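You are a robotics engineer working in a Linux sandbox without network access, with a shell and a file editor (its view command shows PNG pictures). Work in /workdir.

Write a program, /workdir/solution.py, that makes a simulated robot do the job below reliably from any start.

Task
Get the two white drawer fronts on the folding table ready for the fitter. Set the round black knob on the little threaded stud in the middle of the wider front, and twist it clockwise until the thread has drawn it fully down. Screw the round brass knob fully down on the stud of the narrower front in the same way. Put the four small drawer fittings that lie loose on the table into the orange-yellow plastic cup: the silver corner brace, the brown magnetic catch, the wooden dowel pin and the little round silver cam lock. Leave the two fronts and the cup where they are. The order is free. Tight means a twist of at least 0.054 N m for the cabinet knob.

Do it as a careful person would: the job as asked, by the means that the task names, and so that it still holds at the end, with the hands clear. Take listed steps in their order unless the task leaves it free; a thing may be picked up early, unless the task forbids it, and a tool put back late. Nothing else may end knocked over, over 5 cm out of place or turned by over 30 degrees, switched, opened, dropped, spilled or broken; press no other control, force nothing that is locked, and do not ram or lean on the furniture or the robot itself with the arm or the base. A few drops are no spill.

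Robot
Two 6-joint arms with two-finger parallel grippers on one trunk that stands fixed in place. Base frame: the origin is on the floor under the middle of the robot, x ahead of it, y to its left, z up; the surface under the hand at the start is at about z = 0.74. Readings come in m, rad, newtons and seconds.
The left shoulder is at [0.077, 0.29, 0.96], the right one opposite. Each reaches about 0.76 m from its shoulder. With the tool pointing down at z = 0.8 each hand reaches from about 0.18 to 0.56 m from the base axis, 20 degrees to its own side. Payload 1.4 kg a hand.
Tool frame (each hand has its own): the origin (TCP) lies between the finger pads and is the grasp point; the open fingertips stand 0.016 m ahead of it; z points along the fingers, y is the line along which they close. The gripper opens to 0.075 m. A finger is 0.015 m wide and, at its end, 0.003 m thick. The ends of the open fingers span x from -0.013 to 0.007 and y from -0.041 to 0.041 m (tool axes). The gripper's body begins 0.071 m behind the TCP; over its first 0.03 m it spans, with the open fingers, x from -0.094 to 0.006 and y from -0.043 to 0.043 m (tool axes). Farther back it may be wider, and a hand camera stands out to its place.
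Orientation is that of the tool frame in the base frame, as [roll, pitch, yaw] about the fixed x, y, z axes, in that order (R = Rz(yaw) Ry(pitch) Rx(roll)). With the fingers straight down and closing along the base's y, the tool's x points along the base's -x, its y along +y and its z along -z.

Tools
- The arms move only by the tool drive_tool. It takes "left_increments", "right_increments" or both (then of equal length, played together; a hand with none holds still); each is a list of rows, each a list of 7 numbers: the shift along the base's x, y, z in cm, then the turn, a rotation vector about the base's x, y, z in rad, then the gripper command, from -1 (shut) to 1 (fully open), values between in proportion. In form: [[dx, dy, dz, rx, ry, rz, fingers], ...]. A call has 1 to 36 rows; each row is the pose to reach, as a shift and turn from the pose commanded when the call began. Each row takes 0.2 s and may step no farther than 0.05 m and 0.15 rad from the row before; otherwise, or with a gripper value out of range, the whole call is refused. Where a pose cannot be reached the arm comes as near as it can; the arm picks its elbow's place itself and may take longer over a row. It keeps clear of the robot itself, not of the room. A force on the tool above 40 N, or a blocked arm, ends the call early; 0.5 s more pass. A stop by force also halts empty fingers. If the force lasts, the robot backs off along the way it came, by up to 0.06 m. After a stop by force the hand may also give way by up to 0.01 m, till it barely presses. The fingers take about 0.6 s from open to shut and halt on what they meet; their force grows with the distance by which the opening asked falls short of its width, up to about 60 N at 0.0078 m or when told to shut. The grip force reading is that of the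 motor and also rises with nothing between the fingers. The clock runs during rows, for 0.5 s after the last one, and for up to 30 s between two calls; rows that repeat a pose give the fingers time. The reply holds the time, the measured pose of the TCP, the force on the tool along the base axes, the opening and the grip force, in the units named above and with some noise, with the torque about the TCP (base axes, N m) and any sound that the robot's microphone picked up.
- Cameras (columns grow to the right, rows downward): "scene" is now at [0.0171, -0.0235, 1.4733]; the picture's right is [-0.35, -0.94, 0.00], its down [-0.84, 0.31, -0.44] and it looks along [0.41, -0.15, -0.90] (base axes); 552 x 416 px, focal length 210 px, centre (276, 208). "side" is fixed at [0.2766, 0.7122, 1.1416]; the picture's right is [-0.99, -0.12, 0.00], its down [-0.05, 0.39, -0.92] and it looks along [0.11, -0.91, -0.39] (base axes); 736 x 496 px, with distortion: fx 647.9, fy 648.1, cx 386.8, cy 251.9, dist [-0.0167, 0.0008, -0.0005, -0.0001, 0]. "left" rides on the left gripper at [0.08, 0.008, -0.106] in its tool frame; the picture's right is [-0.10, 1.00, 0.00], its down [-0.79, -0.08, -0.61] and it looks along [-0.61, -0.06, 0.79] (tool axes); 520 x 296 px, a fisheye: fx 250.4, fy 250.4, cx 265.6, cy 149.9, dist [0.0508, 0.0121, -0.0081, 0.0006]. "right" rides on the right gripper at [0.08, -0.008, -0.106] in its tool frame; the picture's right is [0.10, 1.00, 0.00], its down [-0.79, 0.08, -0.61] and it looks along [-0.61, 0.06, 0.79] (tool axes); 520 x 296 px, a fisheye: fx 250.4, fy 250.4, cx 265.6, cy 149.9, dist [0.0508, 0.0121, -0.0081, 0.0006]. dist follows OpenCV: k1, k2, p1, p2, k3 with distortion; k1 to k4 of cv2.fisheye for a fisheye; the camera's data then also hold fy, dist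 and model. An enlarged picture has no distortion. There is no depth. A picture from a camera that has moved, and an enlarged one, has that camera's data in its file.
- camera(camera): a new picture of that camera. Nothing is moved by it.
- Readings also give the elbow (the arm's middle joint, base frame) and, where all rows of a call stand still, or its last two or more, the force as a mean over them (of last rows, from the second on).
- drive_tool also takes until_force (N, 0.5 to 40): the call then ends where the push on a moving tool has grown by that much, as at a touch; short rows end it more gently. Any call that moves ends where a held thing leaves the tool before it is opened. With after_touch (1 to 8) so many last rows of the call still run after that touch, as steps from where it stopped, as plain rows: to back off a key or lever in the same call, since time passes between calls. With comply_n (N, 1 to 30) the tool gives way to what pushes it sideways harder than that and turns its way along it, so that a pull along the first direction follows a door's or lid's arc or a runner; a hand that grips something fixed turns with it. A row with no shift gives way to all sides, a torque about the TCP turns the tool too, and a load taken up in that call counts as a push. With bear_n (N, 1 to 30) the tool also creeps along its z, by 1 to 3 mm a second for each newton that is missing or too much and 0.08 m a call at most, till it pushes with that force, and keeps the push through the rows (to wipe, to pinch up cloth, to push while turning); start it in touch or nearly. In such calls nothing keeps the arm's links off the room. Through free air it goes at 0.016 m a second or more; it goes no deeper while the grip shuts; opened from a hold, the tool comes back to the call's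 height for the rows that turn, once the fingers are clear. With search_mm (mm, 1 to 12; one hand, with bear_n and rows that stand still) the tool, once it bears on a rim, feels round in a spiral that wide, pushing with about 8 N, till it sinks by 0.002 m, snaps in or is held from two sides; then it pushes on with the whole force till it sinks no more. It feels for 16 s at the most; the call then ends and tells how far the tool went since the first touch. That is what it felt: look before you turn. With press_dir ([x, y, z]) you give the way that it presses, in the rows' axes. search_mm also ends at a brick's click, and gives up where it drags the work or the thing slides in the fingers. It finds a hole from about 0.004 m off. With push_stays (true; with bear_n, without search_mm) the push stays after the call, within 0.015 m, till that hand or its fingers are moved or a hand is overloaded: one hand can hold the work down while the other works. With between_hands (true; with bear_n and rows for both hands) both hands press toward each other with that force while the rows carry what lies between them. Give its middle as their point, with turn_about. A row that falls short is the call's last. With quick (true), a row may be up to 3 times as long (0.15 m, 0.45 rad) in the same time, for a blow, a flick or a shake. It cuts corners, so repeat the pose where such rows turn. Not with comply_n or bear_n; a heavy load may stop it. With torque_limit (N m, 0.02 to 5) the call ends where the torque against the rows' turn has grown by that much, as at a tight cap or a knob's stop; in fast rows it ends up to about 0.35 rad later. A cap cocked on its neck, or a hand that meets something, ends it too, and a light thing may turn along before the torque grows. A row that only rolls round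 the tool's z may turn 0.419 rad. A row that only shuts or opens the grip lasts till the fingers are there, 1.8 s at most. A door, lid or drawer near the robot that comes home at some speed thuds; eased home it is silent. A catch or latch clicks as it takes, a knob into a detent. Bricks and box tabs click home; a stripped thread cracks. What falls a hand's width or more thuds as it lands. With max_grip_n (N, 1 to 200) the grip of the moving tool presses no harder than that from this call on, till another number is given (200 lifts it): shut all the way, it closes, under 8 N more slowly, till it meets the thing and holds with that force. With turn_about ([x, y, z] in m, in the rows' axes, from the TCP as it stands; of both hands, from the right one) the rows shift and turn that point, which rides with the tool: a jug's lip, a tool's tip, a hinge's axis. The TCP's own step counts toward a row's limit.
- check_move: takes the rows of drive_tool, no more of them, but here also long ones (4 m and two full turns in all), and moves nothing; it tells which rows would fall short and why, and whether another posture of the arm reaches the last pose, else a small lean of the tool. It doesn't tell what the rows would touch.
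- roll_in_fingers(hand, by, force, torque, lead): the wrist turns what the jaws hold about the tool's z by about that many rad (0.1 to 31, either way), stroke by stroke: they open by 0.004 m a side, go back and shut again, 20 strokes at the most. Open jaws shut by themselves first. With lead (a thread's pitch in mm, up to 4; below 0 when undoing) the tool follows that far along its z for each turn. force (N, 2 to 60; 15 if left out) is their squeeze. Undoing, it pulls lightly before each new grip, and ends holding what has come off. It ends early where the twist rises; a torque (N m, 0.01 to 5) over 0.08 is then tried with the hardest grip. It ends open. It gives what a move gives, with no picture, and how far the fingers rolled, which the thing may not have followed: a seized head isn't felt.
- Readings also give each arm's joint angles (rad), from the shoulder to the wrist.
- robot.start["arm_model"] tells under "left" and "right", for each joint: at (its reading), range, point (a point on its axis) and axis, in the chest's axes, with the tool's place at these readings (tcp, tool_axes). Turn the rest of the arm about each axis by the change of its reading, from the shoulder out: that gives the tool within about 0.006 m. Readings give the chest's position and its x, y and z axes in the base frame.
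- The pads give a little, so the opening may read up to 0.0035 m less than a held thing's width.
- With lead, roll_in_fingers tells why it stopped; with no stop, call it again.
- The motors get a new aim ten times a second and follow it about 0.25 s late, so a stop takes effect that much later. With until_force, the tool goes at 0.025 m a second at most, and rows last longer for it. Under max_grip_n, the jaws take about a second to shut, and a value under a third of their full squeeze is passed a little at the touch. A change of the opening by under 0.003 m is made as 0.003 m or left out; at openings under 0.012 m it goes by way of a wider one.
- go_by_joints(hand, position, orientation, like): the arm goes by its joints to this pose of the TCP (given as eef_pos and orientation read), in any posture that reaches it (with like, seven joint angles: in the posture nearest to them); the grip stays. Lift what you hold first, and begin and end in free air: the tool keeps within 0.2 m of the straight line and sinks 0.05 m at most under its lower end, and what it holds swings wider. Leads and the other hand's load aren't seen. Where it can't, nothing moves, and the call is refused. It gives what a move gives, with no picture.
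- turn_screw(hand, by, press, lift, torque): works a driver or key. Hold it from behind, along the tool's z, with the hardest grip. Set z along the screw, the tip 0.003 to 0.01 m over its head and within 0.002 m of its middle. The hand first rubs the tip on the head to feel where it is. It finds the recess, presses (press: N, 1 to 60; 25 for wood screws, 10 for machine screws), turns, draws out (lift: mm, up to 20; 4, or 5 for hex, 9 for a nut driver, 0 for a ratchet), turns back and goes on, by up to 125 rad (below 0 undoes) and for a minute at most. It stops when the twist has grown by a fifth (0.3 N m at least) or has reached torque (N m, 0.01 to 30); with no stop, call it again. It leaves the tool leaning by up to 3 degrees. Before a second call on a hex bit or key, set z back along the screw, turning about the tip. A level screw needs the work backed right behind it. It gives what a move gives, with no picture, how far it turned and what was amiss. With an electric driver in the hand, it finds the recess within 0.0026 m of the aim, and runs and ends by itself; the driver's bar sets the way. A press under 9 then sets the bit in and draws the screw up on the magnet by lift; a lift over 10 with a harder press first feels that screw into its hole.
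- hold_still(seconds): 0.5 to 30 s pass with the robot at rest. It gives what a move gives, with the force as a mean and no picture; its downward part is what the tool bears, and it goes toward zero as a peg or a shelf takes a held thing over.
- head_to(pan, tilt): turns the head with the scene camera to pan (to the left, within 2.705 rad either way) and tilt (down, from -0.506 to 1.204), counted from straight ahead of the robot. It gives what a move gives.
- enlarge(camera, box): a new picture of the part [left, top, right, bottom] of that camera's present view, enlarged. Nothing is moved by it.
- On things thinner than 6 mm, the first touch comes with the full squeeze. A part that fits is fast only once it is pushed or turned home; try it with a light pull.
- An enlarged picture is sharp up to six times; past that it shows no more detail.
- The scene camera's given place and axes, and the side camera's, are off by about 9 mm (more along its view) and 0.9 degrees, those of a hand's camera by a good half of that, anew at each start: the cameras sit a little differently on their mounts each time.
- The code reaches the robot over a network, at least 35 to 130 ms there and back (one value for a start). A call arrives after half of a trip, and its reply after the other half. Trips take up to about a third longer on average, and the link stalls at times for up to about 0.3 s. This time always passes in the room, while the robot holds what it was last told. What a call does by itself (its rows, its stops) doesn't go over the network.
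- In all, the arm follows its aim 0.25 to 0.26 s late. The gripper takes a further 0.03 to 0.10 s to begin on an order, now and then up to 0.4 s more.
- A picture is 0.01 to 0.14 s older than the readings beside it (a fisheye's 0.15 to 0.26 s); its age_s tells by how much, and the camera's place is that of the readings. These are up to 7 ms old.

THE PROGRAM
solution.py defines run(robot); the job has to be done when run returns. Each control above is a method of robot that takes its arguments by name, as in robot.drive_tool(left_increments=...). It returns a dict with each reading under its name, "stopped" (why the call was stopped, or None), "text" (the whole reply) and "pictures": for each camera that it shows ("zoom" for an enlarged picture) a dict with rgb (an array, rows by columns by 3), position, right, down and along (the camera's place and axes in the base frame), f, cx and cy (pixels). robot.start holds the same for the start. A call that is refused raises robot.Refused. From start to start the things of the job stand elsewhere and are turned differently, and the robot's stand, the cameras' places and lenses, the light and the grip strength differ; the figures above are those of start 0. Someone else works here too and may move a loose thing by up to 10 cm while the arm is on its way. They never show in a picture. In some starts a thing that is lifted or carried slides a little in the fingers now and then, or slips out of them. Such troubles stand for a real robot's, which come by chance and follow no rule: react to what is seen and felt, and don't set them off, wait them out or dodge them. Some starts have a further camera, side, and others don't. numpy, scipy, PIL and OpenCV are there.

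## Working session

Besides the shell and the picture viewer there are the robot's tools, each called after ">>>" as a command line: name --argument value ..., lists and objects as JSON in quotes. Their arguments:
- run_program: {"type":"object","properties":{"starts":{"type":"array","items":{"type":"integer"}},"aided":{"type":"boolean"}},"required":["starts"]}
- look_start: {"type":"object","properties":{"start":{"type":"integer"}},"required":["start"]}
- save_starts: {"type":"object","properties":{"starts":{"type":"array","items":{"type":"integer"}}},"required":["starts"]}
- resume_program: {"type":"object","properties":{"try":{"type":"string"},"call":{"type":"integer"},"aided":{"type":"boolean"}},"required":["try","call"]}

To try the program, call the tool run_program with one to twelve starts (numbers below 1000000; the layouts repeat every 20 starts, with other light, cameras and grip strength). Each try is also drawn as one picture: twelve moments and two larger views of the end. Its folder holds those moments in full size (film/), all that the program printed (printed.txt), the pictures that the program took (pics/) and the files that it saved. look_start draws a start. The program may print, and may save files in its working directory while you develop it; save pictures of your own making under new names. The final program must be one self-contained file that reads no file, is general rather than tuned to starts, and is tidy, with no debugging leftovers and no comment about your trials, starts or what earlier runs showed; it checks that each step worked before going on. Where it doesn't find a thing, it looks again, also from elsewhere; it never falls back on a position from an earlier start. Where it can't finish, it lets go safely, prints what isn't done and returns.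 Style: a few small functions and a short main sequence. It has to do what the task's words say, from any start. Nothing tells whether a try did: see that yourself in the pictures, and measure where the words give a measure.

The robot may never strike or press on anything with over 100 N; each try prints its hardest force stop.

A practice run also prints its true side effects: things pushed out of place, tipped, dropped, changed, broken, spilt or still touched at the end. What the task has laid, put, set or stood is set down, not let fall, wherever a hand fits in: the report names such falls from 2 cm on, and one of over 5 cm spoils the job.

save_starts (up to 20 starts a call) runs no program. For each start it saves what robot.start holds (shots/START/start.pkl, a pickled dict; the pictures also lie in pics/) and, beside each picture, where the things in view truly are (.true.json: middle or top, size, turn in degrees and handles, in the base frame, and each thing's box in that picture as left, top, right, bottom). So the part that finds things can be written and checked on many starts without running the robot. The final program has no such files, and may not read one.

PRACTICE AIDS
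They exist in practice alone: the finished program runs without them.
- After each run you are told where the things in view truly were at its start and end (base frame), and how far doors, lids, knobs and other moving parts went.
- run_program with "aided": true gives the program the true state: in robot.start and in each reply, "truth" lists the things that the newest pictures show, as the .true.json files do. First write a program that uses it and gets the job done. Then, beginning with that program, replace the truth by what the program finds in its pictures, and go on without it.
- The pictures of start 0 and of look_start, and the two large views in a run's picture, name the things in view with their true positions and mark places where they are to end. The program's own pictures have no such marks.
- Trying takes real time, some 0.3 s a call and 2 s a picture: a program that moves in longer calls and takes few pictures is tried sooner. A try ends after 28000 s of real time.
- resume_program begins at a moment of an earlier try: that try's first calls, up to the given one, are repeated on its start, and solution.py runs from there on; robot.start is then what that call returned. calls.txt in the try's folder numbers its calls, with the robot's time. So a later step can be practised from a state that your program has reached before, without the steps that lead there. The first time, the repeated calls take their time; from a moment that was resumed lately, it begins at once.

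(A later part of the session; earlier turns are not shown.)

View /tmp/m.png

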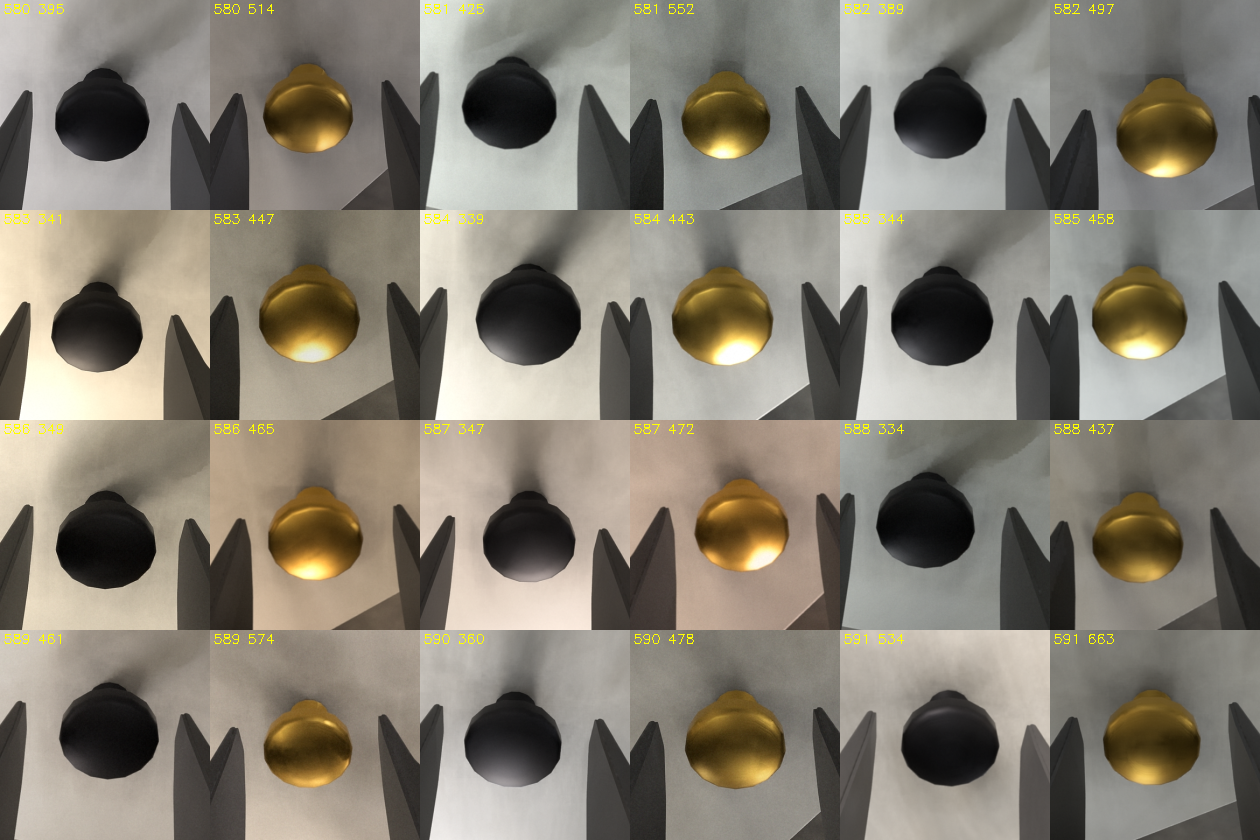

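```bash
cd /workdir && cat src/e_job.py
```

```text
# ---------------------------------------------------------------- the steps

def calibrate(arm, fronts):
    """Learn the arm's errors from views of both fronts, and the first time the camera's mount.

    The first views differ from one time to the next, in case something has spoilt them."""
    front, other = sorted(fronts, key=lambda front: norm(front.place - arm.foot))
    middle = at_height(front.place, FACE)
    short = middle + 0.14 * at_height(arm.foot - middle, 0)
    arm.doubt, variation = DOUBT, next(arm.variations)
    arm.grip(FULL_OPENING)
    arm.travel(short + 0.16 * UP, arm.facing(middle, 0.4 * variation, 0.25))
    arm.learn_errors(front, most_surprise=18)
    if not arm.knows_mount:
        across = front.yaw + np.pi / 2 + np.pi * np.round((arm.bearing(middle) - front.yaw) / np.pi - 0.5)
        axes = turn(across * UP) @ DOWN
        arm.move(middle - axes @ [-0.04, 0.03 * variation, 0.055], axes)
        arm.learn_mount()
        log('mount', arm.side, mm(arm.mount))  #dev
        arm.doubt = DOUBT
    for height, swing, lean in ((0.11, 0.8, 0), (0.11, -0.8, 0), (0.1, 0, 0), (0.16, 0, 0.45)):
        arm.travel(short + height * UP, arm.facing(middle, swing, lean))
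        arm.learn_errors(front, reach=24)
    arm.overlook(other.place)
    arm.learn_errors(other, (0.003, 0.03))
    arm.trusted, arm.knows_mount, arm.calibrated = arm.errors, True, True


def touch_down(arm, tcp, axes, deepest):
    """Sink to a pose and on till the hand is held up. Gives how far above the pose that is."""
    for depth in np.arange(0.001, deepest, 0.003):
        arm.move(tcp - depth * UP, axes, stride=0.003)
        height = arm.pose()[0][2] - tcp[2]
        state(arm, f'  down {mm(depth)} {mm(height)}')  #dev
        if height + depth > 0.0017:
            arm.bear(0.002 - height - depth)
            return height
    raise Trouble("the hand has touched nothing")


def holds(grasp):
    return grasp.width - 0.005 < grasp.arm.read("width") < grasp.width + 0.002


def check_held(grasp):
    if not holds(grasp):
        raise Trouble("it is not in the fingers")


def close_on(grasp):
    grasp.arm.grip(0, max_grip_n=GRIP_FORCE)
    state(grasp.arm, '  gripped')  #dev
    check_held(grasp)


def let_go(arm, room):
    arm.load = None
    arm.grip(min(arm.read("width") + room, FULL_OPENING))


def pick_low(grasp):
    """Take a thing with the fingertips on what it lies on."""
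    arm = grasp.arm
    arm.grip(grasp.opening)
    for height, go in ((HOVER, arm.travel), (0.03, arm.move)):
        go(grasp.above(height), grasp.axes)
        view = arm.look(LOOK_BOX)
        keep(grasp.thing.name, view, arm.robot)  #dev
        grasp.adjust_to(spot(view, grasp.thing))
        grasp.draw_in(view)
    arm.settle(grasp.above(STRAIGHT_DOWN), grasp.axes, within=0.0015)
    height = touch_down(arm, grasp.tcp, grasp.axes, 0.016)
    if height > 0.014:
        raise Trouble("the fingertips do not get down beside it")
    sight = grasp.thing.middle - view.place
    grasp.adjust_to(replace(grasp.thing, place=grasp.thing.place + sight * height / sight[2]))
    log('  touch', mm(height), 'lean', dg(np.arccos(-grasp.axes[2, 2])), 'off', mm(grasp.tcp - arm.pose()[0]))  #dev
    if norm(grasp.tcp - arm.pose()[0]) > 0.0035:
        arm.move(grasp.tcp + 0.008 * UP, grasp.axes)
        touch_down(arm, grasp.tcp, grasp.axes, 0.008)
    arm.bear(abs(grasp.axes[2, 1]) * (grasp.opening - grasp.width) / 2)    # a hand that leans aside sinks as it shuts
    close_on(grasp)


def lift(grasp):
    """Go up from a pose the way the hand came."""
    for height in (STRAIGHT_DOWN, HOVER) if grasp.slanted else ():
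        grasp.arm.move(grasp.above(height), grasp.axes)
    grasp.arm.rise()


def set_down(grasp):
    """Put what the hand holds down at a pose, and let it go."""
    arm = grasp.arm
    arm.rise()
    arm.travel(grasp.above(HOVER), grasp.axes)
    arm.move(grasp.above(0.025), grasp.axes)
    touch_down(arm, grasp.tcp, grasp.axes, 0.016)
    arm.look(); tell(arm.robot, grasp.tcp, '  touched'); state(arm, '  touched')  #dev
    let_go(arm, 0.016)
    arm.look(); tell(arm.robot, grasp.tcp, '  opened')  #dev
    arm.move(grasp.above(0.04), grasp.axes)
    arm.rise()


def lower(arm, z):
    """Sink in short steps to a height, or till the hand or its load rests on something."""
    height, stalls = arm.pose()[0][2] - z, 0
    while stalls < 5 and height > 0.002 + 0.005 * stalls:
        arm.bear(0.004)
        before, height = height, arm.pose()[0][2] - z
        stalls = stalls + 1 if before - height < 0.001 else 0
        state(arm, f'  in cup {mm(arm.pose()[0] - arm.goal)}')  #dev


def put_in_cup(job, name):
    cup = job.things["cup"]
    grasp = job.take(job.look_at(name), job.arms, fitting_grasps, cup)
    arm = grasp.arm
    release = plan_release(grasp, cup, job.fronts, job.filled)
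    back = 0.1 * max(np.arccos(-release.axes[2, 2]) - 0.3, 0) * unit(arm.foot - release.tcp)
    arm.travel(arm.above(release.tcp + back, release.axes), release.axes)
    view = arm.look()
    keep('cup', view, arm.robot)  #dev
    check_held(grasp)
    place, _ = fit_round(view, spot(view, cup, 0.04, 0.25), np.eye(3), (0.01, 0.01, 0.006, 0, 0))
    if abs(place[2] - TABLE) > 0.016:
        raise Trouble("the cup is not where it was")
    release = plan_release(grasp, Thing("cup", place), job.fronts, job.filled)
    log('  release lean', dg(np.arccos(-release.axes[2, 2])), 'low', mm((release.tcp + grasp.held() @ release.axes.T)[:, 2].min() - place[2]), 'cup', mm(place), mm(cup.place), 'room', mm(abs(Thing('cup', place).distance(release.tcp + hand_points(grasp.width + RELEASE_ROOM) @ release.axes.T)).min()))  #dev
    arm.move(release.tcp + CUP_ENTRY * UP, release.axes)
    arm.settle(release.tcp + 0.045 * UP, release.axes, within=0.002)
    arm.goal = release.tcp  #dev
    lower(arm, release.tcp[2])
    put = arm.pose()[0] + underside(grasp.held() @ release.axes.T) - place
    if put[2] > 0.042:
        raise Trouble("the hand does not get into the cup")
    arm.look(); tell(arm.robot, place, '  ')  #dev
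    let_go(arm, RELEASE_ROOM)
    job.filled.append(put)
    arm.move(release.tcp + CUP_ENTRY * UP, release.axes)
    arm.rise()
    del job.things[name]


def see_knob(arm, knob, reach=0.006):
    """A standing knob just under the hand."""
    view = arm.look(NEAR_BOX)
    keep(knob.name, view, arm.robot)  #dev
    foot, _ = fit_round(view, spot(view, knob, reach), np.eye(3), (0.005, 0.005, 0.004, 0.008, 0.008))
    if foot[2] < knob.place[2] - 0.011:
        raise Trouble("it does not stand on its foot")
    return Thing(knob.name, foot)


def pick_knob(grasp):
    """Take a standing knob by its head, on the tool's axis."""
    arm = grasp.arm
    arm.grip(grasp.opening)
    arm.travel(grasp.tcp + HOVER * UP, grasp.axes)
    grasp.adjust_to(spot(arm.look(LOOK_BOX), grasp.thing))
    arm.move(grasp.tcp + 0.02 * UP, grasp.axes)
    grasp.adjust_to(see_knob(arm, grasp.thing))
    arm.settle(grasp.tcp, grasp.axes)
    grasp.adjust_to(see_knob(arm, grasp.thing))
    if norm((grasp.tcp - arm.pose()[0]) * [1, 1, 0.4]) > 0.0012:
        arm.settle(grasp.tcp, grasp.axes)
    close_on(grasp)


def fetch(job, name, screwer):
    """The knob, standing handy for the screwing arm.

    One that has fallen over, is too far, or was tried in vain close by the stand is first stood on its front."""
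    front = job.things[FRONT_OF[name]]
    for arms in (job.arms, *[[screwer]] * 5):
        knob = job.look_at(name)
        hemmed_in = job.failures[name] and STAND.outside(knob.place) < 0.075
        if not knob.tilt and not hemmed_in and norm((knob.place - screwer.foot)[:2]) < 0.475:
            return knob
        grasp = job.take(knob, arms, fetching_grasps, front)
        grasp.arm.overlook(front.place)
        landing = plan_landing(grasp, grasp.arm.learn_errors(front, LOOSE), screwer, job.things)
        log('  landing', mm(landing.thing.place), dg(landing.thing.tilt), 'z', dg(landing.axes[:2, 2]))  #dev
        check_held(grasp)
        set_down(landing)
        grasp.arm.look(); tell(job.robot, landing.thing.place, '  landed')  #dev
        job.things[name] = landing.thing
    raise Trouble("it does not get to stand")


def twist(arm, pivot, angle, lead=LEAD, step=0.08, **options):
    """Turn the hand about an upright axis, clockwise if the angle is above 0. Gives how far it has turned."""
    tcp, axes = arm.pose()
    angles = angle * np.append(np.linspace(0, 1, int(abs(angle) / step) + 2)[1:], 1)
    poses = [(pivot + turn(-a * UP) @ (tcp - pivot) - a * lead * UP, turn(-a * UP) @ axes) for a in angles]
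    arm.follow(arm.path_through(poses, partly=True), **options)
    short = turn_vector(arm.pose()[1] @ axes.T @ turn(angle * UP))[2]
    return angle - (short if short > -1 else short + 2 * np.pi)


def held_knob(grasp, view):
    """The foot and the upright axis of the knob in the fingers."""
    check_held(grasp)
    tcp, axes = grasp.arm.pose()
    knob = spot(view, Thing(grasp.thing.name, tcp + axes @ [0, 0, KNOB_GRIP]), 0.007)
    foot, knob_axes = fit_round(view, knob, axes @ DOWN, (0.004, 0.002, 0.004, 0.015, 0.1))
    log('  in hand', mm((foot - tcp) @ axes), dg((axes.T @ knob_axes)[:2, 2]), 'tcp', mm(tcp))  #dev
    return foot, knob_axes[:, 2]


def set_on_stud(grasp, front, swing):
    """Stand the held knob upright on its stud. Gives the stud's place."""
    arm, above = grasp.arm, at_height(front.place, FACE + HOVER)
    arm.travel(above, arm.facing(above, swing))
    stud = arm.learn_errors(front, LOOSE).place + front.size * UP
    arm.settle(stud + 0.062 * UP, arm.facing(stud, swing), within=0.001)
    view = arm.look(NEAR_BOX)
    keep('stud', view, arm.robot, pose=arm.pose())  #dev
    tell(arm.robot, stud, f'  stud {mm(stud)}')  #dev
    stud = spot(view, Thing("stud", stud), 0.004, 0.2).place
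    foot, upright = held_knob(grasp, view)
    for _ in range(5):
        tcp, axes = arm.pose()
        righting = turn(np.cross(upright, UP))
        tcp, axes = stud + STUD_HEIGHT * UP + righting @ (tcp - foot), righting @ axes
        arm.settle(tcp + 0.005 * UP, axes, within=0.0005)
        foot, upright = held_knob(grasp, arm.look(NEAR_BOX))
        tell(arm.robot, stud, f'  over {mm(foot - stud)}')  #dev
        if norm((foot - stud)[:2]) < 0.0015:
            touch_down(arm, tcp, axes, 0.008)
            check_held(grasp)
            return stud
    raise Trouble("the knob does not stay over the stud")


def see_on_stud(arm, name, front):
    """The front, the foot of the knob on its stud and the gap between them."""
    front = arm.learn_errors(front, LOOSE)
    foot = see_knob(arm, Thing(name, at_height(front.place, FACE + STUD_HEIGHT / 2)), 0.012).place
    gap = foot[2] - front.place[2] - front.size[2]
    tell(arm.robot, foot, f'  gap {mm(gap)} foot {mm(foot)} front {mm(front.place)} {dg(front.yaw)}')  #dev
    return Thing(front.name, at_height(foot, TABLE), front.yaw), foot, gap


def swing_back(arm, swing):
    """Let the knob go and swing the hand back round it."""
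    arm.grip(KNOB_OPENING)
    tcp, axes = arm.pose()
    back = arm.facing(tcp).T @ axes
    twist(arm, tcp, np.arctan2(-back[1, 0], back[0, 0]) - swing, lead=0, step=0.12)


def tighten(arm, front, foot, room):
    """Turn in small steps till the front turns along or the fingers slip: either takes well over the twist asked.

    Gives whether the knob is tight, and how far the hand has turned."""
    before, turned, torques = arm.learn_errors(front, LOOSE).yaw, 0.0, [0.0] * 8
    for _ in range(int(room / FINE_TURN)):
        turned += twist(arm, foot, FINE_TURN)
        along = before - arm.learn_errors(front, LOOSE).yaw
        torques.append(arm.read("wrist_torque")[2])
        tell(arm.robot, foot, f'    fine {turned:.2f} along {dg(along)} T {arm.read("wrist_torque")} F {arm.read("force")}')  #dev
        if along > (0.022 if torques[-1] > 0.18 else 0.04) or torques[-1] > MOST_TORQUE:
            return True, turned
    return np.median(torques[-8:]) > SLIP_TORQUE, turned


def stroke_on(job, grasp, front, stroke):
    """Grip the knob and turn it by a stroke at most, the last bit finely. Gives whether it is tight."""
    arm, name, foot, tight = grasp.arm, grasp.thing.name, grasp.thing.place, False
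    arm.settle(grasp.tcp, grasp.axes, within=0.0007)
    close_on(grasp)
    arm.bear(PRESS)
    coarse = min(stroke, job.to_turn[name] - 0.15)
    turned = twist(arm, foot, coarse, torque_limit=0.05) if coarse > 0.1 else 0
    job.to_turn[name] -= turned
    state(arm, f'  stroke {turned:.2f}')  #dev
    if turned < stroke - 0.1 and job.to_turn[name] < 1.5:
        tight, turned = tighten(arm, front, foot, min(stroke - turned, 1.0))
        job.to_turn[name] -= turned
    arm.bear(-PRESS)
    return tight


def run_down(job, arm, name, swings):
    """Turn the knob on its stud, stroke by stroke, till it is tight and is seen to be seated."""
    front, stroke = job.things[FRONT_OF[name]], swings[0] - swings[1] - 0.05
    for _ in range(int(18 / stroke) + 2):
        swing_back(arm, swings[0])
        front, foot, gap = see_on_stud(arm, name, front)
        log('  to turn', round(job.to_turn[name], 2), round(gap / LEAD, 2))  #dev
        if gap < job.to_turn[name] * LEAD - 0.0035:
            del job.to_turn[name]
            raise Trouble("the thread has not taken")
        job.to_turn[name] = np.clip(job.to_turn[name], gap / LEAD - 1.8, gap / LEAD + 1.5)
        if stroke_on(job, upright_grasp(arm, Thing(name, foot), swings[0], KNOB_OPENING), front, stroke):
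            arm.grip(KNOB_OPENING)
            front, _, gap = see_on_stud(arm, name, front)
            if gap < 0.003:
                return
    raise Trouble("the knob does not get tight")


def screw_on(job, name):
    front = job.things[FRONT_OF[name]]
    stud = at_height(front.place, FACE)
    arm = job.nearest_arm(stud)
    swings = swing_range(arm, stud)
    if name in job.to_turn and norm((job.things[name].place - stud)[:2]) < 0.02:
        arm.grip(KNOB_OPENING)
        for height, go in ((HOVER, arm.travel), (0.055, arm.move)):
            go(stud + height * UP, arm.facing(stud, swings[0]))
    else:
        grasp = job.take(fetch(job, name, arm), [arm], screwing_grasps, front)
        log('  swings', swings)  #dev
        stud = set_on_stud(grasp, front, swings[0])
        arm.bear(PRESS)
        arm.load, job.things[name], job.to_turn[name] = None, Thing(name, stud), STUD_HEIGHT / LEAD
        arm.look(NEAR_BOX); tell(arm.robot, stud, '  pressed'); state(arm, '  pressed')  #dev
        job.to_turn[name] -= twist(arm, stud, swings[0] - swings[1] - 0.1)
        arm.look(NEAR_BOX); tell(arm.robot, stud, '  turned'); state(arm, '  turned')  #dev
        arm.bear(-PRESS)
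    run_down(job, arm, name, swings)
    arm.rise()


def withdraw(arm):
    """Put back what the hand still holds, open it and take it out of the way."""
    with suppress(Trouble, arm.robot.Refused):
        if arm.load and holds(arm.load):
            set_down(arm.load)
    arm.errors, arm.calibrated = arm.trusted, False
    with suppress(Trouble, arm.robot.Refused):
        let_go(arm, 0.016)
        arm.park()


class Job:
    """What is known of the table, and what is left to do."""

    def __init__(self, robot):
        self.robot, self.arms = robot, [Arm(robot, "left"), Arm(robot, "right")]
        self.to_do, self.failures = [*FITTINGS, *FRONT_OF], Counter()
        self.things, self.fronts, self.first_views = {}, [], []
        self.lifted, self.missed = [], []  # things as they lay when they were taken, or tried in vain
        self.tried = []                    # the grasps so far
        self.filled = []                   # where in the cup fittings were put
        self.to_turn = {}                  # for each knob on its stud, how far it should still turn

    def at_hand(self):
        """What is in sight and not done, in order; what has failed twice waits for the others."""
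        names = [name for name in (*FITTINGS, *FRONT_OF) if name in self.things and name in (*FITTINGS, *self.to_do)]
        names = [name for name in names if self.failures[name] < TRIES]
        return sorted(names, key=lambda name: self.failures[name] // 2)

    def missing(self):
        return [name for name in self.to_do if name not in self.things and self.failures[name] < TRIES]

    def ready(self, arm):
        """Get the other arm out of the way, and this one calibrated."""
        for other in self.arms:
            if other is not arm:
                other.park()
        if not arm.calibrated:
            calibrate(arm, self.fronts)
        return arm

    def nearest_arm(self, place):
        return self.ready(min(self.arms, key=lambda arm: norm(place - arm.foot)))

    def look_at(self, name):
        """A thing as last seen or, if it has been handled and so may have fallen, as a hand camera shows it now."""
        thing = self.things[name]
        if not self.failures[name] and all(other.name != name for other in self.lifted):
            return thing
        arm = self.nearest_arm(thing.place)
        arm.overlook(thing.place, CRUISE)
        view = mute_fronts(arm.look(LOOK_BOX), self.fronts)
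        keep('look ' + name, view, self.robot)  #dev
        if in_cup(view, thing, self.things["cup"]):
            return thing
        found = [pair for tilt in postures(name) for pair in candidates([view], name, [thing.place], 0.04, 1, tilt)]
        log('  look', name, [(round(s, 2), *mm(t.place).round().astype(int).tolist(), round(np.degrees(t.yaw)), round(np.degrees(t.tilt))) for s, t in found]); tell(self.robot, thing.place, '   ')  #dev
        score, seen = max(found, key=lambda pair: pair[0], default=(0, thing))
        if score < 0.33:
            self.missed.append(thing)
            raise Trouble("it is not where it was")
        if score > 0.55:
            self.missed = [other for other in self.missed if other.name != name]
        return resting(view, seen, self.fronts)

    def take(self, thing, arms, grasps, goal):
        """Pick a thing up, with the arm and the grasp that best take it to a goal. Gives the grasp."""
        tried = [old for old in self.tried if old.thing.same_as(thing)]
        grasp = plan_grasp(arms, grasps, thing, goal.place, self.things, tried)
        if not grasp.arm.calibrated:
            self.ready(grasp.arm)
            return self.take(thing, arms, grasps, goal)
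        log('  grasp', grasp.arm.side, mm(grasp.tcp), 'z', dg(grasp.axes[:2, 2]), 'y', dg(grasp.axes[:, 1]), mm(grasp.opening), 'tilt', dg(thing.tilt), 'slanted' * grasp.slanted)  #dev
        self.ready(grasp.arm)
        self.tried.append(grasp)
        self.missed.append(thing)
        (pick_knob if grasps is screwing_grasps else pick_low)(grasp)
        self.lifted.append(self.missed.pop())
        grasp.arm.load = grasp
        lift(grasp)
        check_held(grasp)
        return grasp

    def doubt(self, thing):
        """What tells against a match: it was tried in vain, or it was there before the real thing was moved."""
        moved = thing.tilt or any(other.name == thing.name for other in self.lifted)
        if moved and not any(map(thing.same_as, self.lifted + self.missed)):
            return max(refine(self.first_views, thing, 0.008, yaw_step(thing))[0] - 0.3, 0)
        return 0.12 * sum(map(thing.same_as, self.missed))

    def search(self, views, names, spots):
        """Add the named things that these views show to the known ones, the clearest first."""
        found = []
        for name in names:
            may_have_fallen = name in self.to_do and self.failures[name]
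            for tilt in postures(name) if may_have_fallen else [0]:
                for score, thing in candidates(views, name, spots, 0.05, 8, tilt):
                    view = best_view(views, thing.place)
                    thing = resting(view, thing, self.fronts)
                    near = any(norm((thing.place - arm.foot)[:2]) < 0.72 for arm in self.arms)
                    if name == "cup" or near and not in_cup(view, thing, self.things["cup"]):
                        found.append((score - self.doubt(thing), thing))
        for score, thing in sorted(found, key=lambda pair: -pair[0]):
            least = 0.42 - 0.035 * min(self.failures[thing.name], 2)
            least = least if thing.name in self.to_do else SURE_SCORES.get(thing.name, 0.42)
            if score > least and all(other.distance(thing.middle) > 0.004 for other in self.things.values()):
                self.things.setdefault(thing.name, thing)
        for name in names: log('  found', name, [(round(s, 2), *mm(t.place).round().astype(int).tolist(), round(np.degrees(t.yaw)), *([f't{np.degrees(t.tilt):.0f}'] if t.tilt else []), *('*' if t is self.things.get(name) else '')) for s, t in sorted(found, key=lambda p: -p[0]) if t.name == name][:4])  #dev

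    def survey(self, pan):
        """Find with the head camera what is on the table, and so also that the fittings done have left it."""
        for arm in self.arms:
            arm.park()
        self.fronts, tiles, middle = head_views(self.robot, pan)
        self.things, self.first_views = {front.name: front for front in self.fronts}, self.first_views or tiles
        spots = grid(middle, 0.09, (7, 9))
        self.search(tiles, ["cup"], spots)
        if "cup" not in self.things:
            raise Trouble("the cup is not in sight")
        self.search(tiles, [*FITTINGS, *FRONT_OF], spots)
        for name in self.to_turn:
            self.things.setdefault(name, Thing(name, at_height(self.things[FRONT_OF[name]].place, FACE)))

    def look_closer(self):
        """Look for what is missing with the hand cameras: where it was last taken, round the cup and the fronts.

        What is not found so is to be looked at once more where it was last tried."""
        lost = {thing.name: thing for thing in self.lifted if thing.name in self.missing()}
        for thing, arm in product((*lost.values(), self.things["cup"], *self.fronts), self.arms):
            if self.missing() and abs(arm.bearing(thing.place)) < 1.1:
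                self.ready(arm).overlook(thing.place)
                view = mute_fronts(arm.look(), self.fronts)
                keep('closer', view, arm.robot)  #dev
                self.search([view], self.missing(), grid(thing.place, 0.09, (5, 5)))
        self.things.update({thing.name: thing for thing in self.missed if thing.name in self.missing()})
        self.failures.update(self.missing())


def run(robot):
    robot = Spy(robot); t0 = time.time()  #dev
    job = Job(robot)
    for pan in (0, 0, 0.15, -0.15) * 4:
        name = "survey"
        try:
            job.survey(pan)
            job.look_closer()
            if not job.at_hand() and not job.missing():
                break
            for name in job.at_hand():
                log('==', name, robot.n, round(time.time() - t0), max(a.reading['time'] for a in job.arms))  #dev
                (put_in_cup if name in FITTINGS else screw_on)(job, name)
                job.to_do = [other for other in job.to_do if other != name]
        except (Trouble, ValueError, cv2.error, robot.Refused) as trouble:
            print(f"{name}: {trouble}")
            log('TROUBLE', name, trouble, robot.n)  #dev
            job.failures[name] += 1
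            for arm in job.arms:
                withdraw(arm)
        finally:  #dev
            dump(robot)  #dev
    for arm in job.arms:
        withdraw(arm)
    print(f"Not done: {', '.join(job.to_do)}." if job.to_do else "Done.")
    log('END', job.to_do, round(time.time() - t0))  #dev
```

```bash
cd /workdir && cat src/a_core.py src/b_arm.py
```

```text
"""Put four drawer fittings into the cup and screw two knobs onto their drawer fronts.

The head camera finds the things by their outlines. Each arm learns the errors of its readings from the edges of the
two fronts, and guides every grasp and release by its own camera. A knob is stood on its stud and turned down stroke
by stroke till it is seen to be seated and is tight. After a step that fails, the hands withdraw and the table is
surveyed anew. Lengths are in m and angles in rad, in the base frame unless said otherwise.
"""
import copy
from collections import Counter
from contextlib import suppress
from dataclasses import dataclass, replace
from functools import lru_cache
from itertools import combinations, cycle, product

import cv2
import numpy as np
from scipy import ndimage
from scipy.optimize import least_squares
from scipy.spatial.transform import Rotation

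TABLE = 0.74
FACE = TABLE + 0.019                       # top of a drawer front
UP = np.array([0.0, 0.0, 1.0])
DOWN = np.diag([-1.0, 1.0, -1.0])          # tool axes with the fingers straight down

# The things
FITTINGS = ("dowel", "cam lock", "catch", "brace")
FRONT_OF = {"black knob": "wide front", "brass knob": "narrow front"}
SIZES = {"wide front": (0.28, 0.17, 0.019), "narrow front": (0.28, 0.12, 0.019), "cup": (0.108, 0.108, 0.061),
         "black knob": (0.032, 0.032, 0.029), "brass knob": (0.032, 0.032, 0.029),
         "catch": (0.044, 0.016, 0.013), "dowel": (0.04, 0.0095, 0.01), "cam lock": (0.015, 0.015, 0.012),
         "brace": (0.04, 0.016, 0.024), "stud": (0.004, 0.004, 0.008), "stand": (0.33, 0.9, 0.12)}
BEVELS = np.array([0.0018, 0.0018, 0.0003])    # by how much a front's flat face is smaller than the front
CUP_FLOOR_RADIUS = 0.037
KNOB_WIDTH, STUD_HEIGHT = SIZES["black knob"][0], SIZES["stud"][2]
LEAD = 0.004 / (2 * np.pi)                 # the thread draws a knob down by this for each radian
LOOSE = (0.015, 0.1)                       # the play (m, rad) of a front that may have been pushed

# The hand (tool frame), and parts of its camera's view
FULL_OPENING = 0.075
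TIP_CORNERS = np.array([[0.006, 0.0, 0.016], [-0.008, 0.0, 0.016]])    # of the fingertips
TIP = TIP_CORNERS[0]                       # the one on the camera's side
CAMERA = np.array([0.08, 0.0, -0.106])
WIDE_BOX, LOOK_BOX = [80, 0, 440, 230], [156, 0, 376, 200]
NEAR_BOX, TIPS_BOX = [186, 50, 346, 210], [166, 30, 366, 230]

# The work
TRIES = 6                                  # for each thing
CRUISE = TABLE + 0.125                     # the TCP's height on its way from place to place
HOVER = 0.08                               # height above a grasp from which the hand camera looks
STRAIGHT_DOWN = 0.016                      # height above a grasp from which the hand feels its way down
CUP_ENTRY = 0.07                           # height above a release from which the hand sinks into the cup
LEANS = (-0.7, 0.9)                        # within these the gripper and its camera stay clear of the table
GRIP_FORCE = 25
RELEASE_ROOM = 0.01                        # the fingers open by this in the cup
KNOB_GRIP = 0.03                           # the TCP above the foot of a held knob
KNOB_OPENING = 0.052                       # between two strokes
PRESS = 0.004                              # lowering the aim by this presses with about 2 N
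FINE_TURN = 0.06                           # a step in tightening
SLIP_TORQUE, MOST_TORQUE = 0.26, 0.45      # as read, with the wrist's friction: the fingers slip; turn no harder


class Trouble(Exception):
    """A step did not work."""


# ---------------------------------------------------------------- geometry

def turn(vector):
    return cv2.Rodrigues(np.array(vector, float))[0]


def turn_vector(matrix):
    return Rotation.from_matrix(matrix).as_rotvec()


def norm(vectors):
    return np.linalg.norm(vectors, axis=-1)


def unit(vectors):
    return vectors / norm(vectors)[..., None]


def at_height(point, z):
    return np.array([point[0], point[1], z])


def twist_about(pivot, point):
    """Shift and turn at a point for small turns about the base axes through a pivot."""
    return np.vstack([np.cross(np.eye(3), point - pivot).T, np.eye(3)])


class View:
    """An enlarged (pinhole) picture with the pose of its camera."""

    def __init__(self, picture):
        self.rgb = picture["rgb"].astype(np.float32)
        self.free = np.ones(self.rgb.shape[:2], np.float32)    # how much edges count: not at all on the hand
        self.f = picture["f"]
        self.centre = np.array([picture["cx"], picture["cy"]]) - 0.5
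        self.place = np.array(picture["position"], float)
        self.axes = turn(turn_vector(np.column_stack([picture[k] for k in ("right", "down", "along")])))

    def nudge(self, twist):
        self.place, self.axes = self.place + twist[:3], turn(twist[3:]) @ self.axes

    def pixels(self, points, twist=np.zeros(6)):
        local = (points - self.place - twist[:3]) @ turn(twist[3:]) @ self.axes
        return local[..., :2] / np.maximum(local[..., 2:], 1e-3) * self.f + self.centre

    def on_level(self, pixels, z):
        rays = np.insert((np.asarray(pixels) - self.centre) / self.f, 2, 1.0, axis=-1) @ self.axes.T
        return self.place + rays * (z - self.place[2]) / rays[..., 2:]


def sample(image, pixels):
    return ndimage.map_coordinates(image, [pixels[..., 1], pixels[..., 0]], order=1, output=np.float32)


def peak_offsets(response, offsets):
    """Where each row of a response peaks, to a fraction of a step, and how high."""
    rows, k = np.arange(len(response)), response[:, 1:-1].argmax(1) + 1
    before, top, after = (response[rows, k + i] for i in (-1, 0, 1))
    fraction = np.clip(0.5 * (before - after) / np.minimum(before - 2 * top + after, -1e-9), -1, 1)
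    return offsets[k] + fraction * (offsets[1] - offsets[0]), top


# ---------------------------------------------------------------- the fronts as landmarks

@dataclass
class Thing:
    """Something on the table: the middle of its underside, the direction of its length and its tilt about that."""
    name: str
    place: np.ndarray
    yaw: float = 0.0
    tilt: float = 0.0

    @property
    def size(self):
        return abs(turn([self.tilt, 0, 0])) @ SIZES[self.name]

    @property
    def middle(self):
        return self.place + self.size * UP / 2

    @property
    def round(self):
        return np.isclose(*self.size[:2])

    def same_as(self, other):
        return self.name == other.name and norm(self.place - other.place) < 0.03

    def shifted(self, change):
        return Thing(self.name, self.place + [change[0], change[1], 0], self.yaw + change[2])

    def to_world(self, points):
        return np.asarray(points) @ turn(self.yaw * UP).T + self.place

    def outside(self, points):
        """How far points lie outside the thing's sides, seen from above."""
        return (abs((points - self.place) @ turn(self.yaw * UP)) - self.size / 2)[..., :2].max(-1)

    def distance(self, points):
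        """From points to the thing's box, or to the cup's wall; below 0 within."""
        local = (points - self.place) @ turn(self.yaw * UP)
        if self.name != "cup":
            gaps = np.where(UP, local - self.size, abs(local) - self.size / 2)
            return norm(np.maximum(gaps, 0)) + np.minimum(gaps.max(-1), 0)
        wall = np.array([self.size[0] / 2 - CUP_FLOOR_RADIUS, self.size[2]])
        section = np.stack([norm(local[..., :2]) - CUP_FLOOR_RADIUS, local[..., 2]], -1)
        away = section - np.clip(section @ wall / (wall @ wall), 0, 1)[..., None] * wall
        return np.where((away[..., 0] < 0) & (local[..., 2] < wall[1]), -norm(away), norm(away))


def rim(fronts):
    """Points along the edges of the fronts' faces, and the edges' directions (anticlockwise)."""
    unit_corners = np.array([[-0.5, -0.5, 1], [0.5, -0.5, 1], [0.5, 0.5, 1], [-0.5, 0.5, 1]])
    corners = np.array([front.to_world(unit_corners * (front.size - BEVELS)) for front in fronts])
    sides = (np.roll(corners, -1, 1) - corners).reshape(-1, 1, 3)
    points = corners.reshape(-1, 1, 3) + np.linspace(0.04, 0.96, 40)[:, None] * sides
    return points.reshape(-1, 3), np.repeat(unit(sides[:, 0]), 40, 0)


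def white_edges(view, points, directions, reach, twist):
    """Where the white face ends near these rim points: pixels, outward normals and which were seen.

    The lower edge of a front's side is told from the upper one by the dimmer white within it."""
    pixels = view.pixels(points, twist)
    along = unit(view.pixels(points + 1e-3 * directions, twist) - pixels)
    normals = np.column_stack([-along[:, 1], along[:, 0]])
    half_side = np.maximum(((view.pixels(points - (FACE - TABLE) / 2 * UP, twist) - pixels) * normals).sum(1), 4)
    offsets = np.arange(-reach - 3, reach + 3.1, 0.5)
    lines = pixels[:, None] + offsets[:, None] * normals[:, None]
    white, within = (sample(view.rgb.min(2), at) for at in (lines, lines - (half_side[:, None] * normals)[:, None]))
    free = ndimage.minimum_filter1d(sample(view.free, lines), 13, axis=1) > 0.99
    drop = -ndimage.gaussian_filter1d(white, 1.6, axis=1, order=1) * free
    response = drop * white * within ** 2 / (white.max(1)[:, None] + 1) ** 4
    shifts, heights = peak_offsets(response[:, 5:-5], offsets[5:-5])
    return pixels + shifts[:, None] * normals, normals, (heights > 0.012) & free[:, len(offsets) // 2]


def fit_fronts(view, fronts, camera_play, front_play, reach=36):
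    """Move the camera and the fronts, each within its play (m, rad), till the edges agree with the picture.

    Gives the camera's twist, its covariance and the fronts as moved."""
    spread = np.concatenate([np.repeat(camera_play, 3), np.tile(np.repeat(front_play, [2, 1]), len(fronts))])
    changes = np.zeros(len(spread))

    def moved(trial):
        return [front.shifted(change) for front, change in zip(fronts, trial[6:].reshape(-1, 3))]

    def misfit(trial):
        gaps = ((view.pixels(rim(moved(trial))[0], trial[:6]) - edges) * normals).sum(1)
        return np.append(gaps[seen], trial / spread)

    for search in np.geomspace(reach, 3, 6):
        edges, normals, seen = white_edges(view, *rim(moved(changes)), search, changes[:6])
        fit = least_squares(misfit, changes, loss="cauchy", f_scale=max(search / 6, 0.7), x_scale=spread, xtol=1e-4)
        changes = fit.x
    in_sight = (sample(view.free, view.pixels(rim(moved(changes))[0], changes[:6])) > 0.99).sum()
    if (abs(fit.fun[:seen.sum()]) < 1.2).sum() < max(0.65 * in_sight, 20):
        raise Trouble("the front's edges are not where they were")
    return changes[:6], np.linalg.inv(fit.jac.T @ fit.jac + np.diag(spread ** -2.0))[:6, :6], moved(changes)


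def fingertip_pixels(view, expected):
    """The two dark fingertips against a white front, near where they are expected."""
    grey, tips = view.rgb.mean(2), []
    across = unit(expected[1] - expected[0])
    ahead = np.array([across[1], -across[0]])
    steps = np.arange(-80, 80, 0.25)
    for guess in expected:
        grid = guess + steps[:, None, None] * ahead + steps[None, :, None] * across
        patch = sample(grey, np.clip(grid, 0, len(grey) - 1))
        dark, light = np.percentile(patch, [1, 75])
        labels, _ = ndimage.label(patch < (dark + light) / 2)
        if dark > 0.6 * light or not labels[0].any():
            raise Trouble("the fingertips do not stand out")
        finger = labels == np.bincount(labels[0][labels[0] > 0]).argmax()
        end = np.nonzero(finger.any(1))[0].max()
        if not 30 < end < len(steps) - 5 or finger[end - 20].sum() > 100:
            raise Trouble("the fingertips do not stand out")
        tips.append(guess + steps[end] * ahead + steps[finger[end - 20]].mean() * across)
    return np.array(tips)


# ---------------------------------------------------------------- an arm

HOME_ANGLES = np.array([0.3, 0.7, 0.0, 1.5, 0.8, 1.57, 0.0])
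STICK = np.array([0.0025, 0.01, 0.0, 0.0048, 0.003, 0.005, 0.005])     # each joint's lag under its friction
# The errors of the readings: joint offsets, shift and turn of the foot, turn of the camera.
DOUBT = np.diag(np.repeat([0.025, 0.04, 0.02, 0.006, 0.005], [4, 3, 3, 3, 3]) ** 2)
LONGEST_SPAN = 0.508                       # from the shoulder to the wrist's first joint


def eased(steps):
    """Shares of a way that is so many full steps long, begun and ended gently."""
    speeds = np.array([0.5, *np.ones(int(steps)), 0.55, 0.3, 0.12] if steps > 0.3 else [0.6, 0.4, 0])
    return np.cumsum(speeds) / speeds.sum()


class Arm:
    """One arm. Poses are true ones: the readings plus the errors learnt from the hand camera."""

    def __init__(self, robot, side):
        self.robot, self.side, self.reading = robot, side, robot.start
        self.model = {key: np.array(value, float) for key, value in robot.start["arm_model"][side].items()}
        self.model["axis"] /= np.maximum(norm(self.model["axis"]), 0.5)[:, None]
        self.model["tool_axes"] = turn(turn_vector(self.model["tool_axes"].T))
        self.chest = np.array(robot.start["chest position"])
        self.foot = self.chest + self.model["point"][0]
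        self.opening = FULL_OPENING
        self.load = None                   # the grasp with which it has taken something
        self.knows_mount = self.calibrated = False
        self.lead = np.zeros(7)            # how far each joint's aim lies ahead of it
        self.mount = np.zeros(3)           # shift of the camera on the hand (tool frame)
        self.errors, self.doubt = np.zeros(len(DOUBT)), DOUBT
        self.trusted = self.errors         # the errors as of the last whole calibration
        self.variations = cycle((0, 1, -1))

    def read(self, name):
        return np.array(self.reading[f"{self.side}_{name}"], float)

    def kinematics(self, angles):
        """Tool position, tool axes and Jacobian at these joint angles."""
        axes, origin, hinges, pivots = np.eye(3), self.chest, [], []
        for hinge, pivot, change in zip(self.model["axis"], self.model["point"], angles - self.model["at"]):
            hinges.append(axes @ hinge)
            pivots.append(axes @ pivot + origin)
            axes = axes @ turn(hinge * change)
            origin = pivots[-1] - axes @ pivot
        tcp = axes @ self.model["tcp"] + origin
        return tcp, axes @ self.model["tool_axes"], np.hstack([np.cross(hinges, tcp - pivots), hinges]).T

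    def error_map(self, tcp, axes, jacobian, point, camera=False):
        """How the errors shift and turn a point of the hand."""
        joints = np.vstack([jacobian[:3] + np.cross(jacobian[3:].T, point - tcp).T, jacobian[3:]])
        on_mount = twist_about(tcp + axes @ TIP, point) @ axes
        return np.hstack([joints, np.eye(6, 3), twist_about(self.foot, point), camera * on_mount])

    def errors_at(self, point, camera=False):
        return self.error_map(*self.kinematics(self.read("joint angles")), point, camera)

    def pose(self):
        tcp = self.read("eef_pos")
        twist = self.errors_at(tcp) @ self.errors
        return tcp + twist[:3], turn(twist[3:]) @ Rotation.from_euler("xyz", self.read("orientation")).as_matrix()

    def angles_for(self, tcp, axes, start=None, spare=0.0):
        """Joint angles that reach a pose, with this share of room to spare; None if there are none."""
        room = np.array([0.05, 0.05, 0.0, 0.36, 0.02, 0.05, 0.03]) + spare * np.array([1, 1, 0, 2, 1, 1, 1]) / 10
        low, high = self.model["range"][:, 0] + room, self.model["range"][:, 1] - room
        angles, weights = HOME_ANGLES if start is None else start, np.repeat([1.0, 0.2], 3)
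        for _ in range(16):
            at, now, jacobian = self.kinematics(angles)
            twist = self.error_map(at, now, jacobian, at) @ self.errors
            miss = np.append(tcp - at - twist[:3], turn_vector(turn(-twist[3:]) @ axes @ now.T)) * weights
            if norm(miss) < 1e-4:
                return angles
            jacobian = jacobian * weights[:, None]
            step = jacobian.T @ np.linalg.solve(jacobian @ jacobian.T + 2e-5 * np.eye(6), miss)
            angles = np.clip(angles + np.clip(step, -0.6, 0.6), low, high)
        return None

    def reaches(self, tcp, axes, spare=0.5):
        return self.angles_for(tcp, axes, spare=spare) is not None

    def span(self, tcp, axes):
        """From the shoulder to the wrist's first joint."""
        wrist = tcp + axes @ [-0.044, 0, -0.2405] - self.foot
        return np.hypot(norm(wrist[..., :2]) - 0.02, wrist[..., 2] - 0.041)

    def path_through(self, poses, partly=False):
        """Joint angles for these poses; if part of the way will do, only for those that the arm gets to."""
        path = [self.read("joint angles")]
        for tcp, axes in poses:
            angles = self.angles_for(tcp, axes, path[-1])
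            if angles is None:
                break
            path.append(angles)
        if len(path) <= (1 if partly else len(poses)):
            raise Trouble("out of reach")
        return path[1:]

    def drive(self, twists, **options):
        """Play shifts and turns, counted from the present aim. Gives why the call was stopped, or None."""
        grip = 2 * self.opening / FULL_OPENING - 1
        rows = [[*map(float, twist * np.repeat([100, 1], 3)), float(grip)] for twist in twists]
        self.reading = self.robot.drive_tool(**{f"{self.side}_increments": rows}, **options)
        if self.reading["stopped"]:
            self.lead = np.zeros(7)
        return self.reading["stopped"]

    def follow(self, path, **options):
        """Go through joint angles, aiming each joint ahead by what its friction holds it back."""
        for piece in np.array_split(np.array(path), (len(path) - 1) // 36 + 1):
            last = self.read("joint angles")
            tcp, axes, _ = self.kinematics(last + self.lead)
            twists = []
            for angles in piece:
                self.lead = np.clip(self.lead + np.clip(4 * (angles - last), -STICK, STICK), -STICK, STICK)
                at, now, _ = self.kinematics(angles + self.lead)
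                twists.append(np.append(at - tcp, turn_vector(now @ axes.T)))
                last = angles
            if self.drive(twists, **options):
                break
        return self.reading["stopped"]

    def move(self, tcp, axes=None, stride=0.025):
        """Go straight to a pose."""
        at, now = self.pose()
        turning = np.zeros(3) if axes is None else turn_vector(axes @ now.T)
        bend = abs(self.path_through([(tcp, turn(turning) @ now)])[0] - self.read("joint angles")).max()
        shares = eased(max(norm(tcp - at) / stride, norm(turning) / 0.1, bend / 0.1))
        if self.follow(self.path_through([(at + s * (tcp - at), turn(s * turning) @ now) for s in shares])):
            raise Trouble(self.reading["stopped"])
        if norm(self.pose()[0] - tcp) > 0.025:
            raise Trouble("the hand does not get to its place")

    def bear(self, depth):
        """Lower the aim, so that the soft arm presses on what it touches; below 0 it eases off."""
        self.drive([np.append(-share * depth * UP, [0, 0, 0]) for share in (0.5, 1, 1)])

    def travel(self, tcp, axes):
        """Go by the joints to a pose in free air."""
        start, goal = self.read("joint angles"), self.angles_for(tcp, axes)
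        if goal is None:
            raise Trouble("out of reach")
        speed = np.max([abs(self.kinematics(angles)[2] @ (goal - start)).reshape(2, 3) for angles in (start, goal)], 0)
        if self.follow(start + np.outer(eased((norm(speed) / [0.033, 0.11]).max()), goal - start)):
            raise Trouble(self.reading["stopped"])

    def settle(self, tcp, axes, within=0.0006):
        """Reach a pose closely, each joint arriving the way it turns when the hand sinks.

        Where the joints stick is partly chance, so it tries again and again, and gets less choosy."""
        self.move(tcp, axes)
        goal = self.path_through([(tcp, axes)])[0]
        rising = np.linalg.pinv(self.kinematics(goal)[2])[:, 2]
        back = np.where(rising < -0.15, -1, 1) * (STICK + 0.006) * (STICK > 0)
        for tries in range(9):
            aim = self.read("joint angles") + (goal - self.path_through([self.pose()])[0]) * (0.6 if tries else 1)
            self.follow([aim + share * back for share in (0.6, 1, 1, 0.6, 0.3, 0.1, 0, 0)])
            at, now = self.pose()
            if max(norm((at - tcp) * [1, 1, 0.4]), norm(turn_vector(now @ axes.T)) / 15) < within * (1 + tries / 4):
                break
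        log('    settled', tries + 1, mm(at - tcp), mm(turn_vector(now @ axes.T)))  #dev

    def grip(self, opening, **options):
        self.opening = opening
        self.drive([np.zeros(6)] * 3, **options)
        return float(self.read("width"))

    def come_to_rest(self):
        for _ in range(5):
            before, self.reading = self.read("joint angles"), self.robot.hold_still(seconds=0.5)
            log('    rest', abs(self.read("joint angles") - before).max().round(4)) if abs(self.read("joint angles") - before).max() > 0.004 else 0  #dev
            if abs(self.read("joint angles") - before).max() < 0.008:
                break

    def look(self, box=WIDE_BOX):
        """A picture from the hand camera, with its true pose and the hand masked out."""
        self.come_to_rest()
        view = View(self.robot.enlarge(camera=self.side, box=box)["pictures"]["zoom"])
        tcp, axes = self.pose()
        view.meta = dict(side=self.side, q=self.read('joint angles'), errors=self.errors, mount=self.mount, raw=(view.place, view.axes), pose=(tcp, axes), w=self.read('width'), F=self.read('force'), n=self.robot.n)  #dev
        view.nudge(self.errors_at(view.place, camera=True) @ self.errors + np.append(axes @ self.mount, [0, 0, 0]))
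        half = self.read("width") / 2
        finger = np.array([[x, half + y, z] for xs, ys, z in (((0.009, -0.014), (-0.002, 0.006), 0.018),
                                                              ((0.012, -0.1), (-0.004, 0.033), -0.06))
                           for x in xs for y in ys])
        body = np.array([[x, y, z] for x in (0.015, -0.1) for y in (-0.08, 0.08) for z in (-0.06, -0.12)])
        for solid in (finger, finger * [1, -1, 1], body):
            cv2.fillConvexPoly(view.free, cv2.convexHull(view.pixels(tcp + solid @ axes.T).astype(np.int32)), 0)
        return view

    def learn_mount(self):
        """Find the camera's place on the hand from the open fingertips, seen against a front."""
        view = self.look(TIPS_BOX)
        keep("mount", view, self.robot)  #dev
        tcp, axes = self.pose()
        tips = tcp + (TIP + np.outer([-1, 1], [0, self.read("width") / 2 + 0.0014, 0])) @ axes.T
        seen = fingertip_pixels(view, view.pixels(tips))
        fit = least_squares(lambda shift: (view.pixels(tips - shift) - seen).ravel(), np.zeros(3), x_scale=0.001)
        if norm(fit.x) > 0.028 or abs(fit.fun).max() > 5:
            raise Trouble("the fingertips are not where they should be")
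        self.mount = self.mount + axes.T @ fit.x

    def learn_errors(self, front, front_play=(0.001, 0.004), reach=36, most_surprise=100):
        """Look at a front and update the errors by it (a Kalman step). Gives the front as seen."""
        view = self.look()
        keep('calib', view, self.robot, q=self.read('joint angles'), front=(front.name, front.place, front.yaw))  #dev
        twist, noise, (front,) = fit_fronts(view, [front], (0.03, 0.08), front_play, reach)
        effect = self.errors_at(view.place, camera=True)
        play = 0.003 ** 2 * effect[:, :7] @ effect[:, :7].T + np.diag(np.repeat([0.0004, 0.002], 3) ** 2)
        weights = np.linalg.inv(effect @ self.doubt @ effect.T + noise + play)
        log('   surprise', round(twist @ weights @ twist, 1))  #dev
        if twist @ weights @ twist > most_surprise:
            raise Trouble("the front is not where it was")
        gain = self.doubt @ effect.T @ weights
        self.errors = self.errors + gain @ twist
        self.doubt = self.doubt - gain @ effect @ self.doubt
        rest = twist - effect @ gain @ twist
        log('   learn', mm(twist[:3]), dg(twist[3:]), 'rest', mm(rest[:3]), dg(rest[3:]))  #dev
        return Thing(front.name, view.place + (front.place - view.place - rest[:3]) @ turn(rest[3:]),
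                     front.yaw - rest[5])

    def bearing(self, point):
        return np.arctan2(point[1] - self.foot[1], point[0] - self.foot[0])

    def facing(self, point, swing=0.0, lean=0.0):
        """Tool axes at a point: the fingers lean away from the shoulder and are swung about themselves."""
        return turn(self.bearing(point) * UP) @ turn([0, -lean, 0]) @ turn(swing * UP) @ DOWN

    def above(self, tcp, axes):
        """The place over a pose, or as near as the arm gets with ease, where the hand is clear of all on the table."""
        places = [at_height(tcp + share * (self.foot - tcp), CRUISE) for share in (0, 0.03, 0.06, 0.1)]
        return next((place for place in places if self.reaches(place, axes, spare=1)), places[-1])

    def overlook(self, point, z=TABLE + 0.17):
        """Go to where the hand camera overlooks the table round a point."""
        towards = at_height(point - self.foot, 0)
        distance = norm(towards)
        tcp = at_height(self.foot + unit(towards) * np.clip(0.86 * distance, 0.25, 0.5), z)
        self.travel(tcp, self.facing(point, 0, np.clip(1.7 * (distance - 0.3), 0, 0.6)))

    def rise(self):
        tcp, axes = self.pose()
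        if tcp[2] < CRUISE - 0.01:
            self.move(self.above(tcp, axes), axes)

    def park(self):
        """Go up and aside, out of the head camera's view of the table."""
        rest = at_height(self.foot + [0.19, 0.17 * np.sign(self.foot[1]), 0], TABLE + 0.23)
        if norm(self.pose()[0] - rest) > 0.03:
            try:
                self.rise()
            except Trouble:
                self.bear(-0.06)
            self.travel(rest, DOWN)
```

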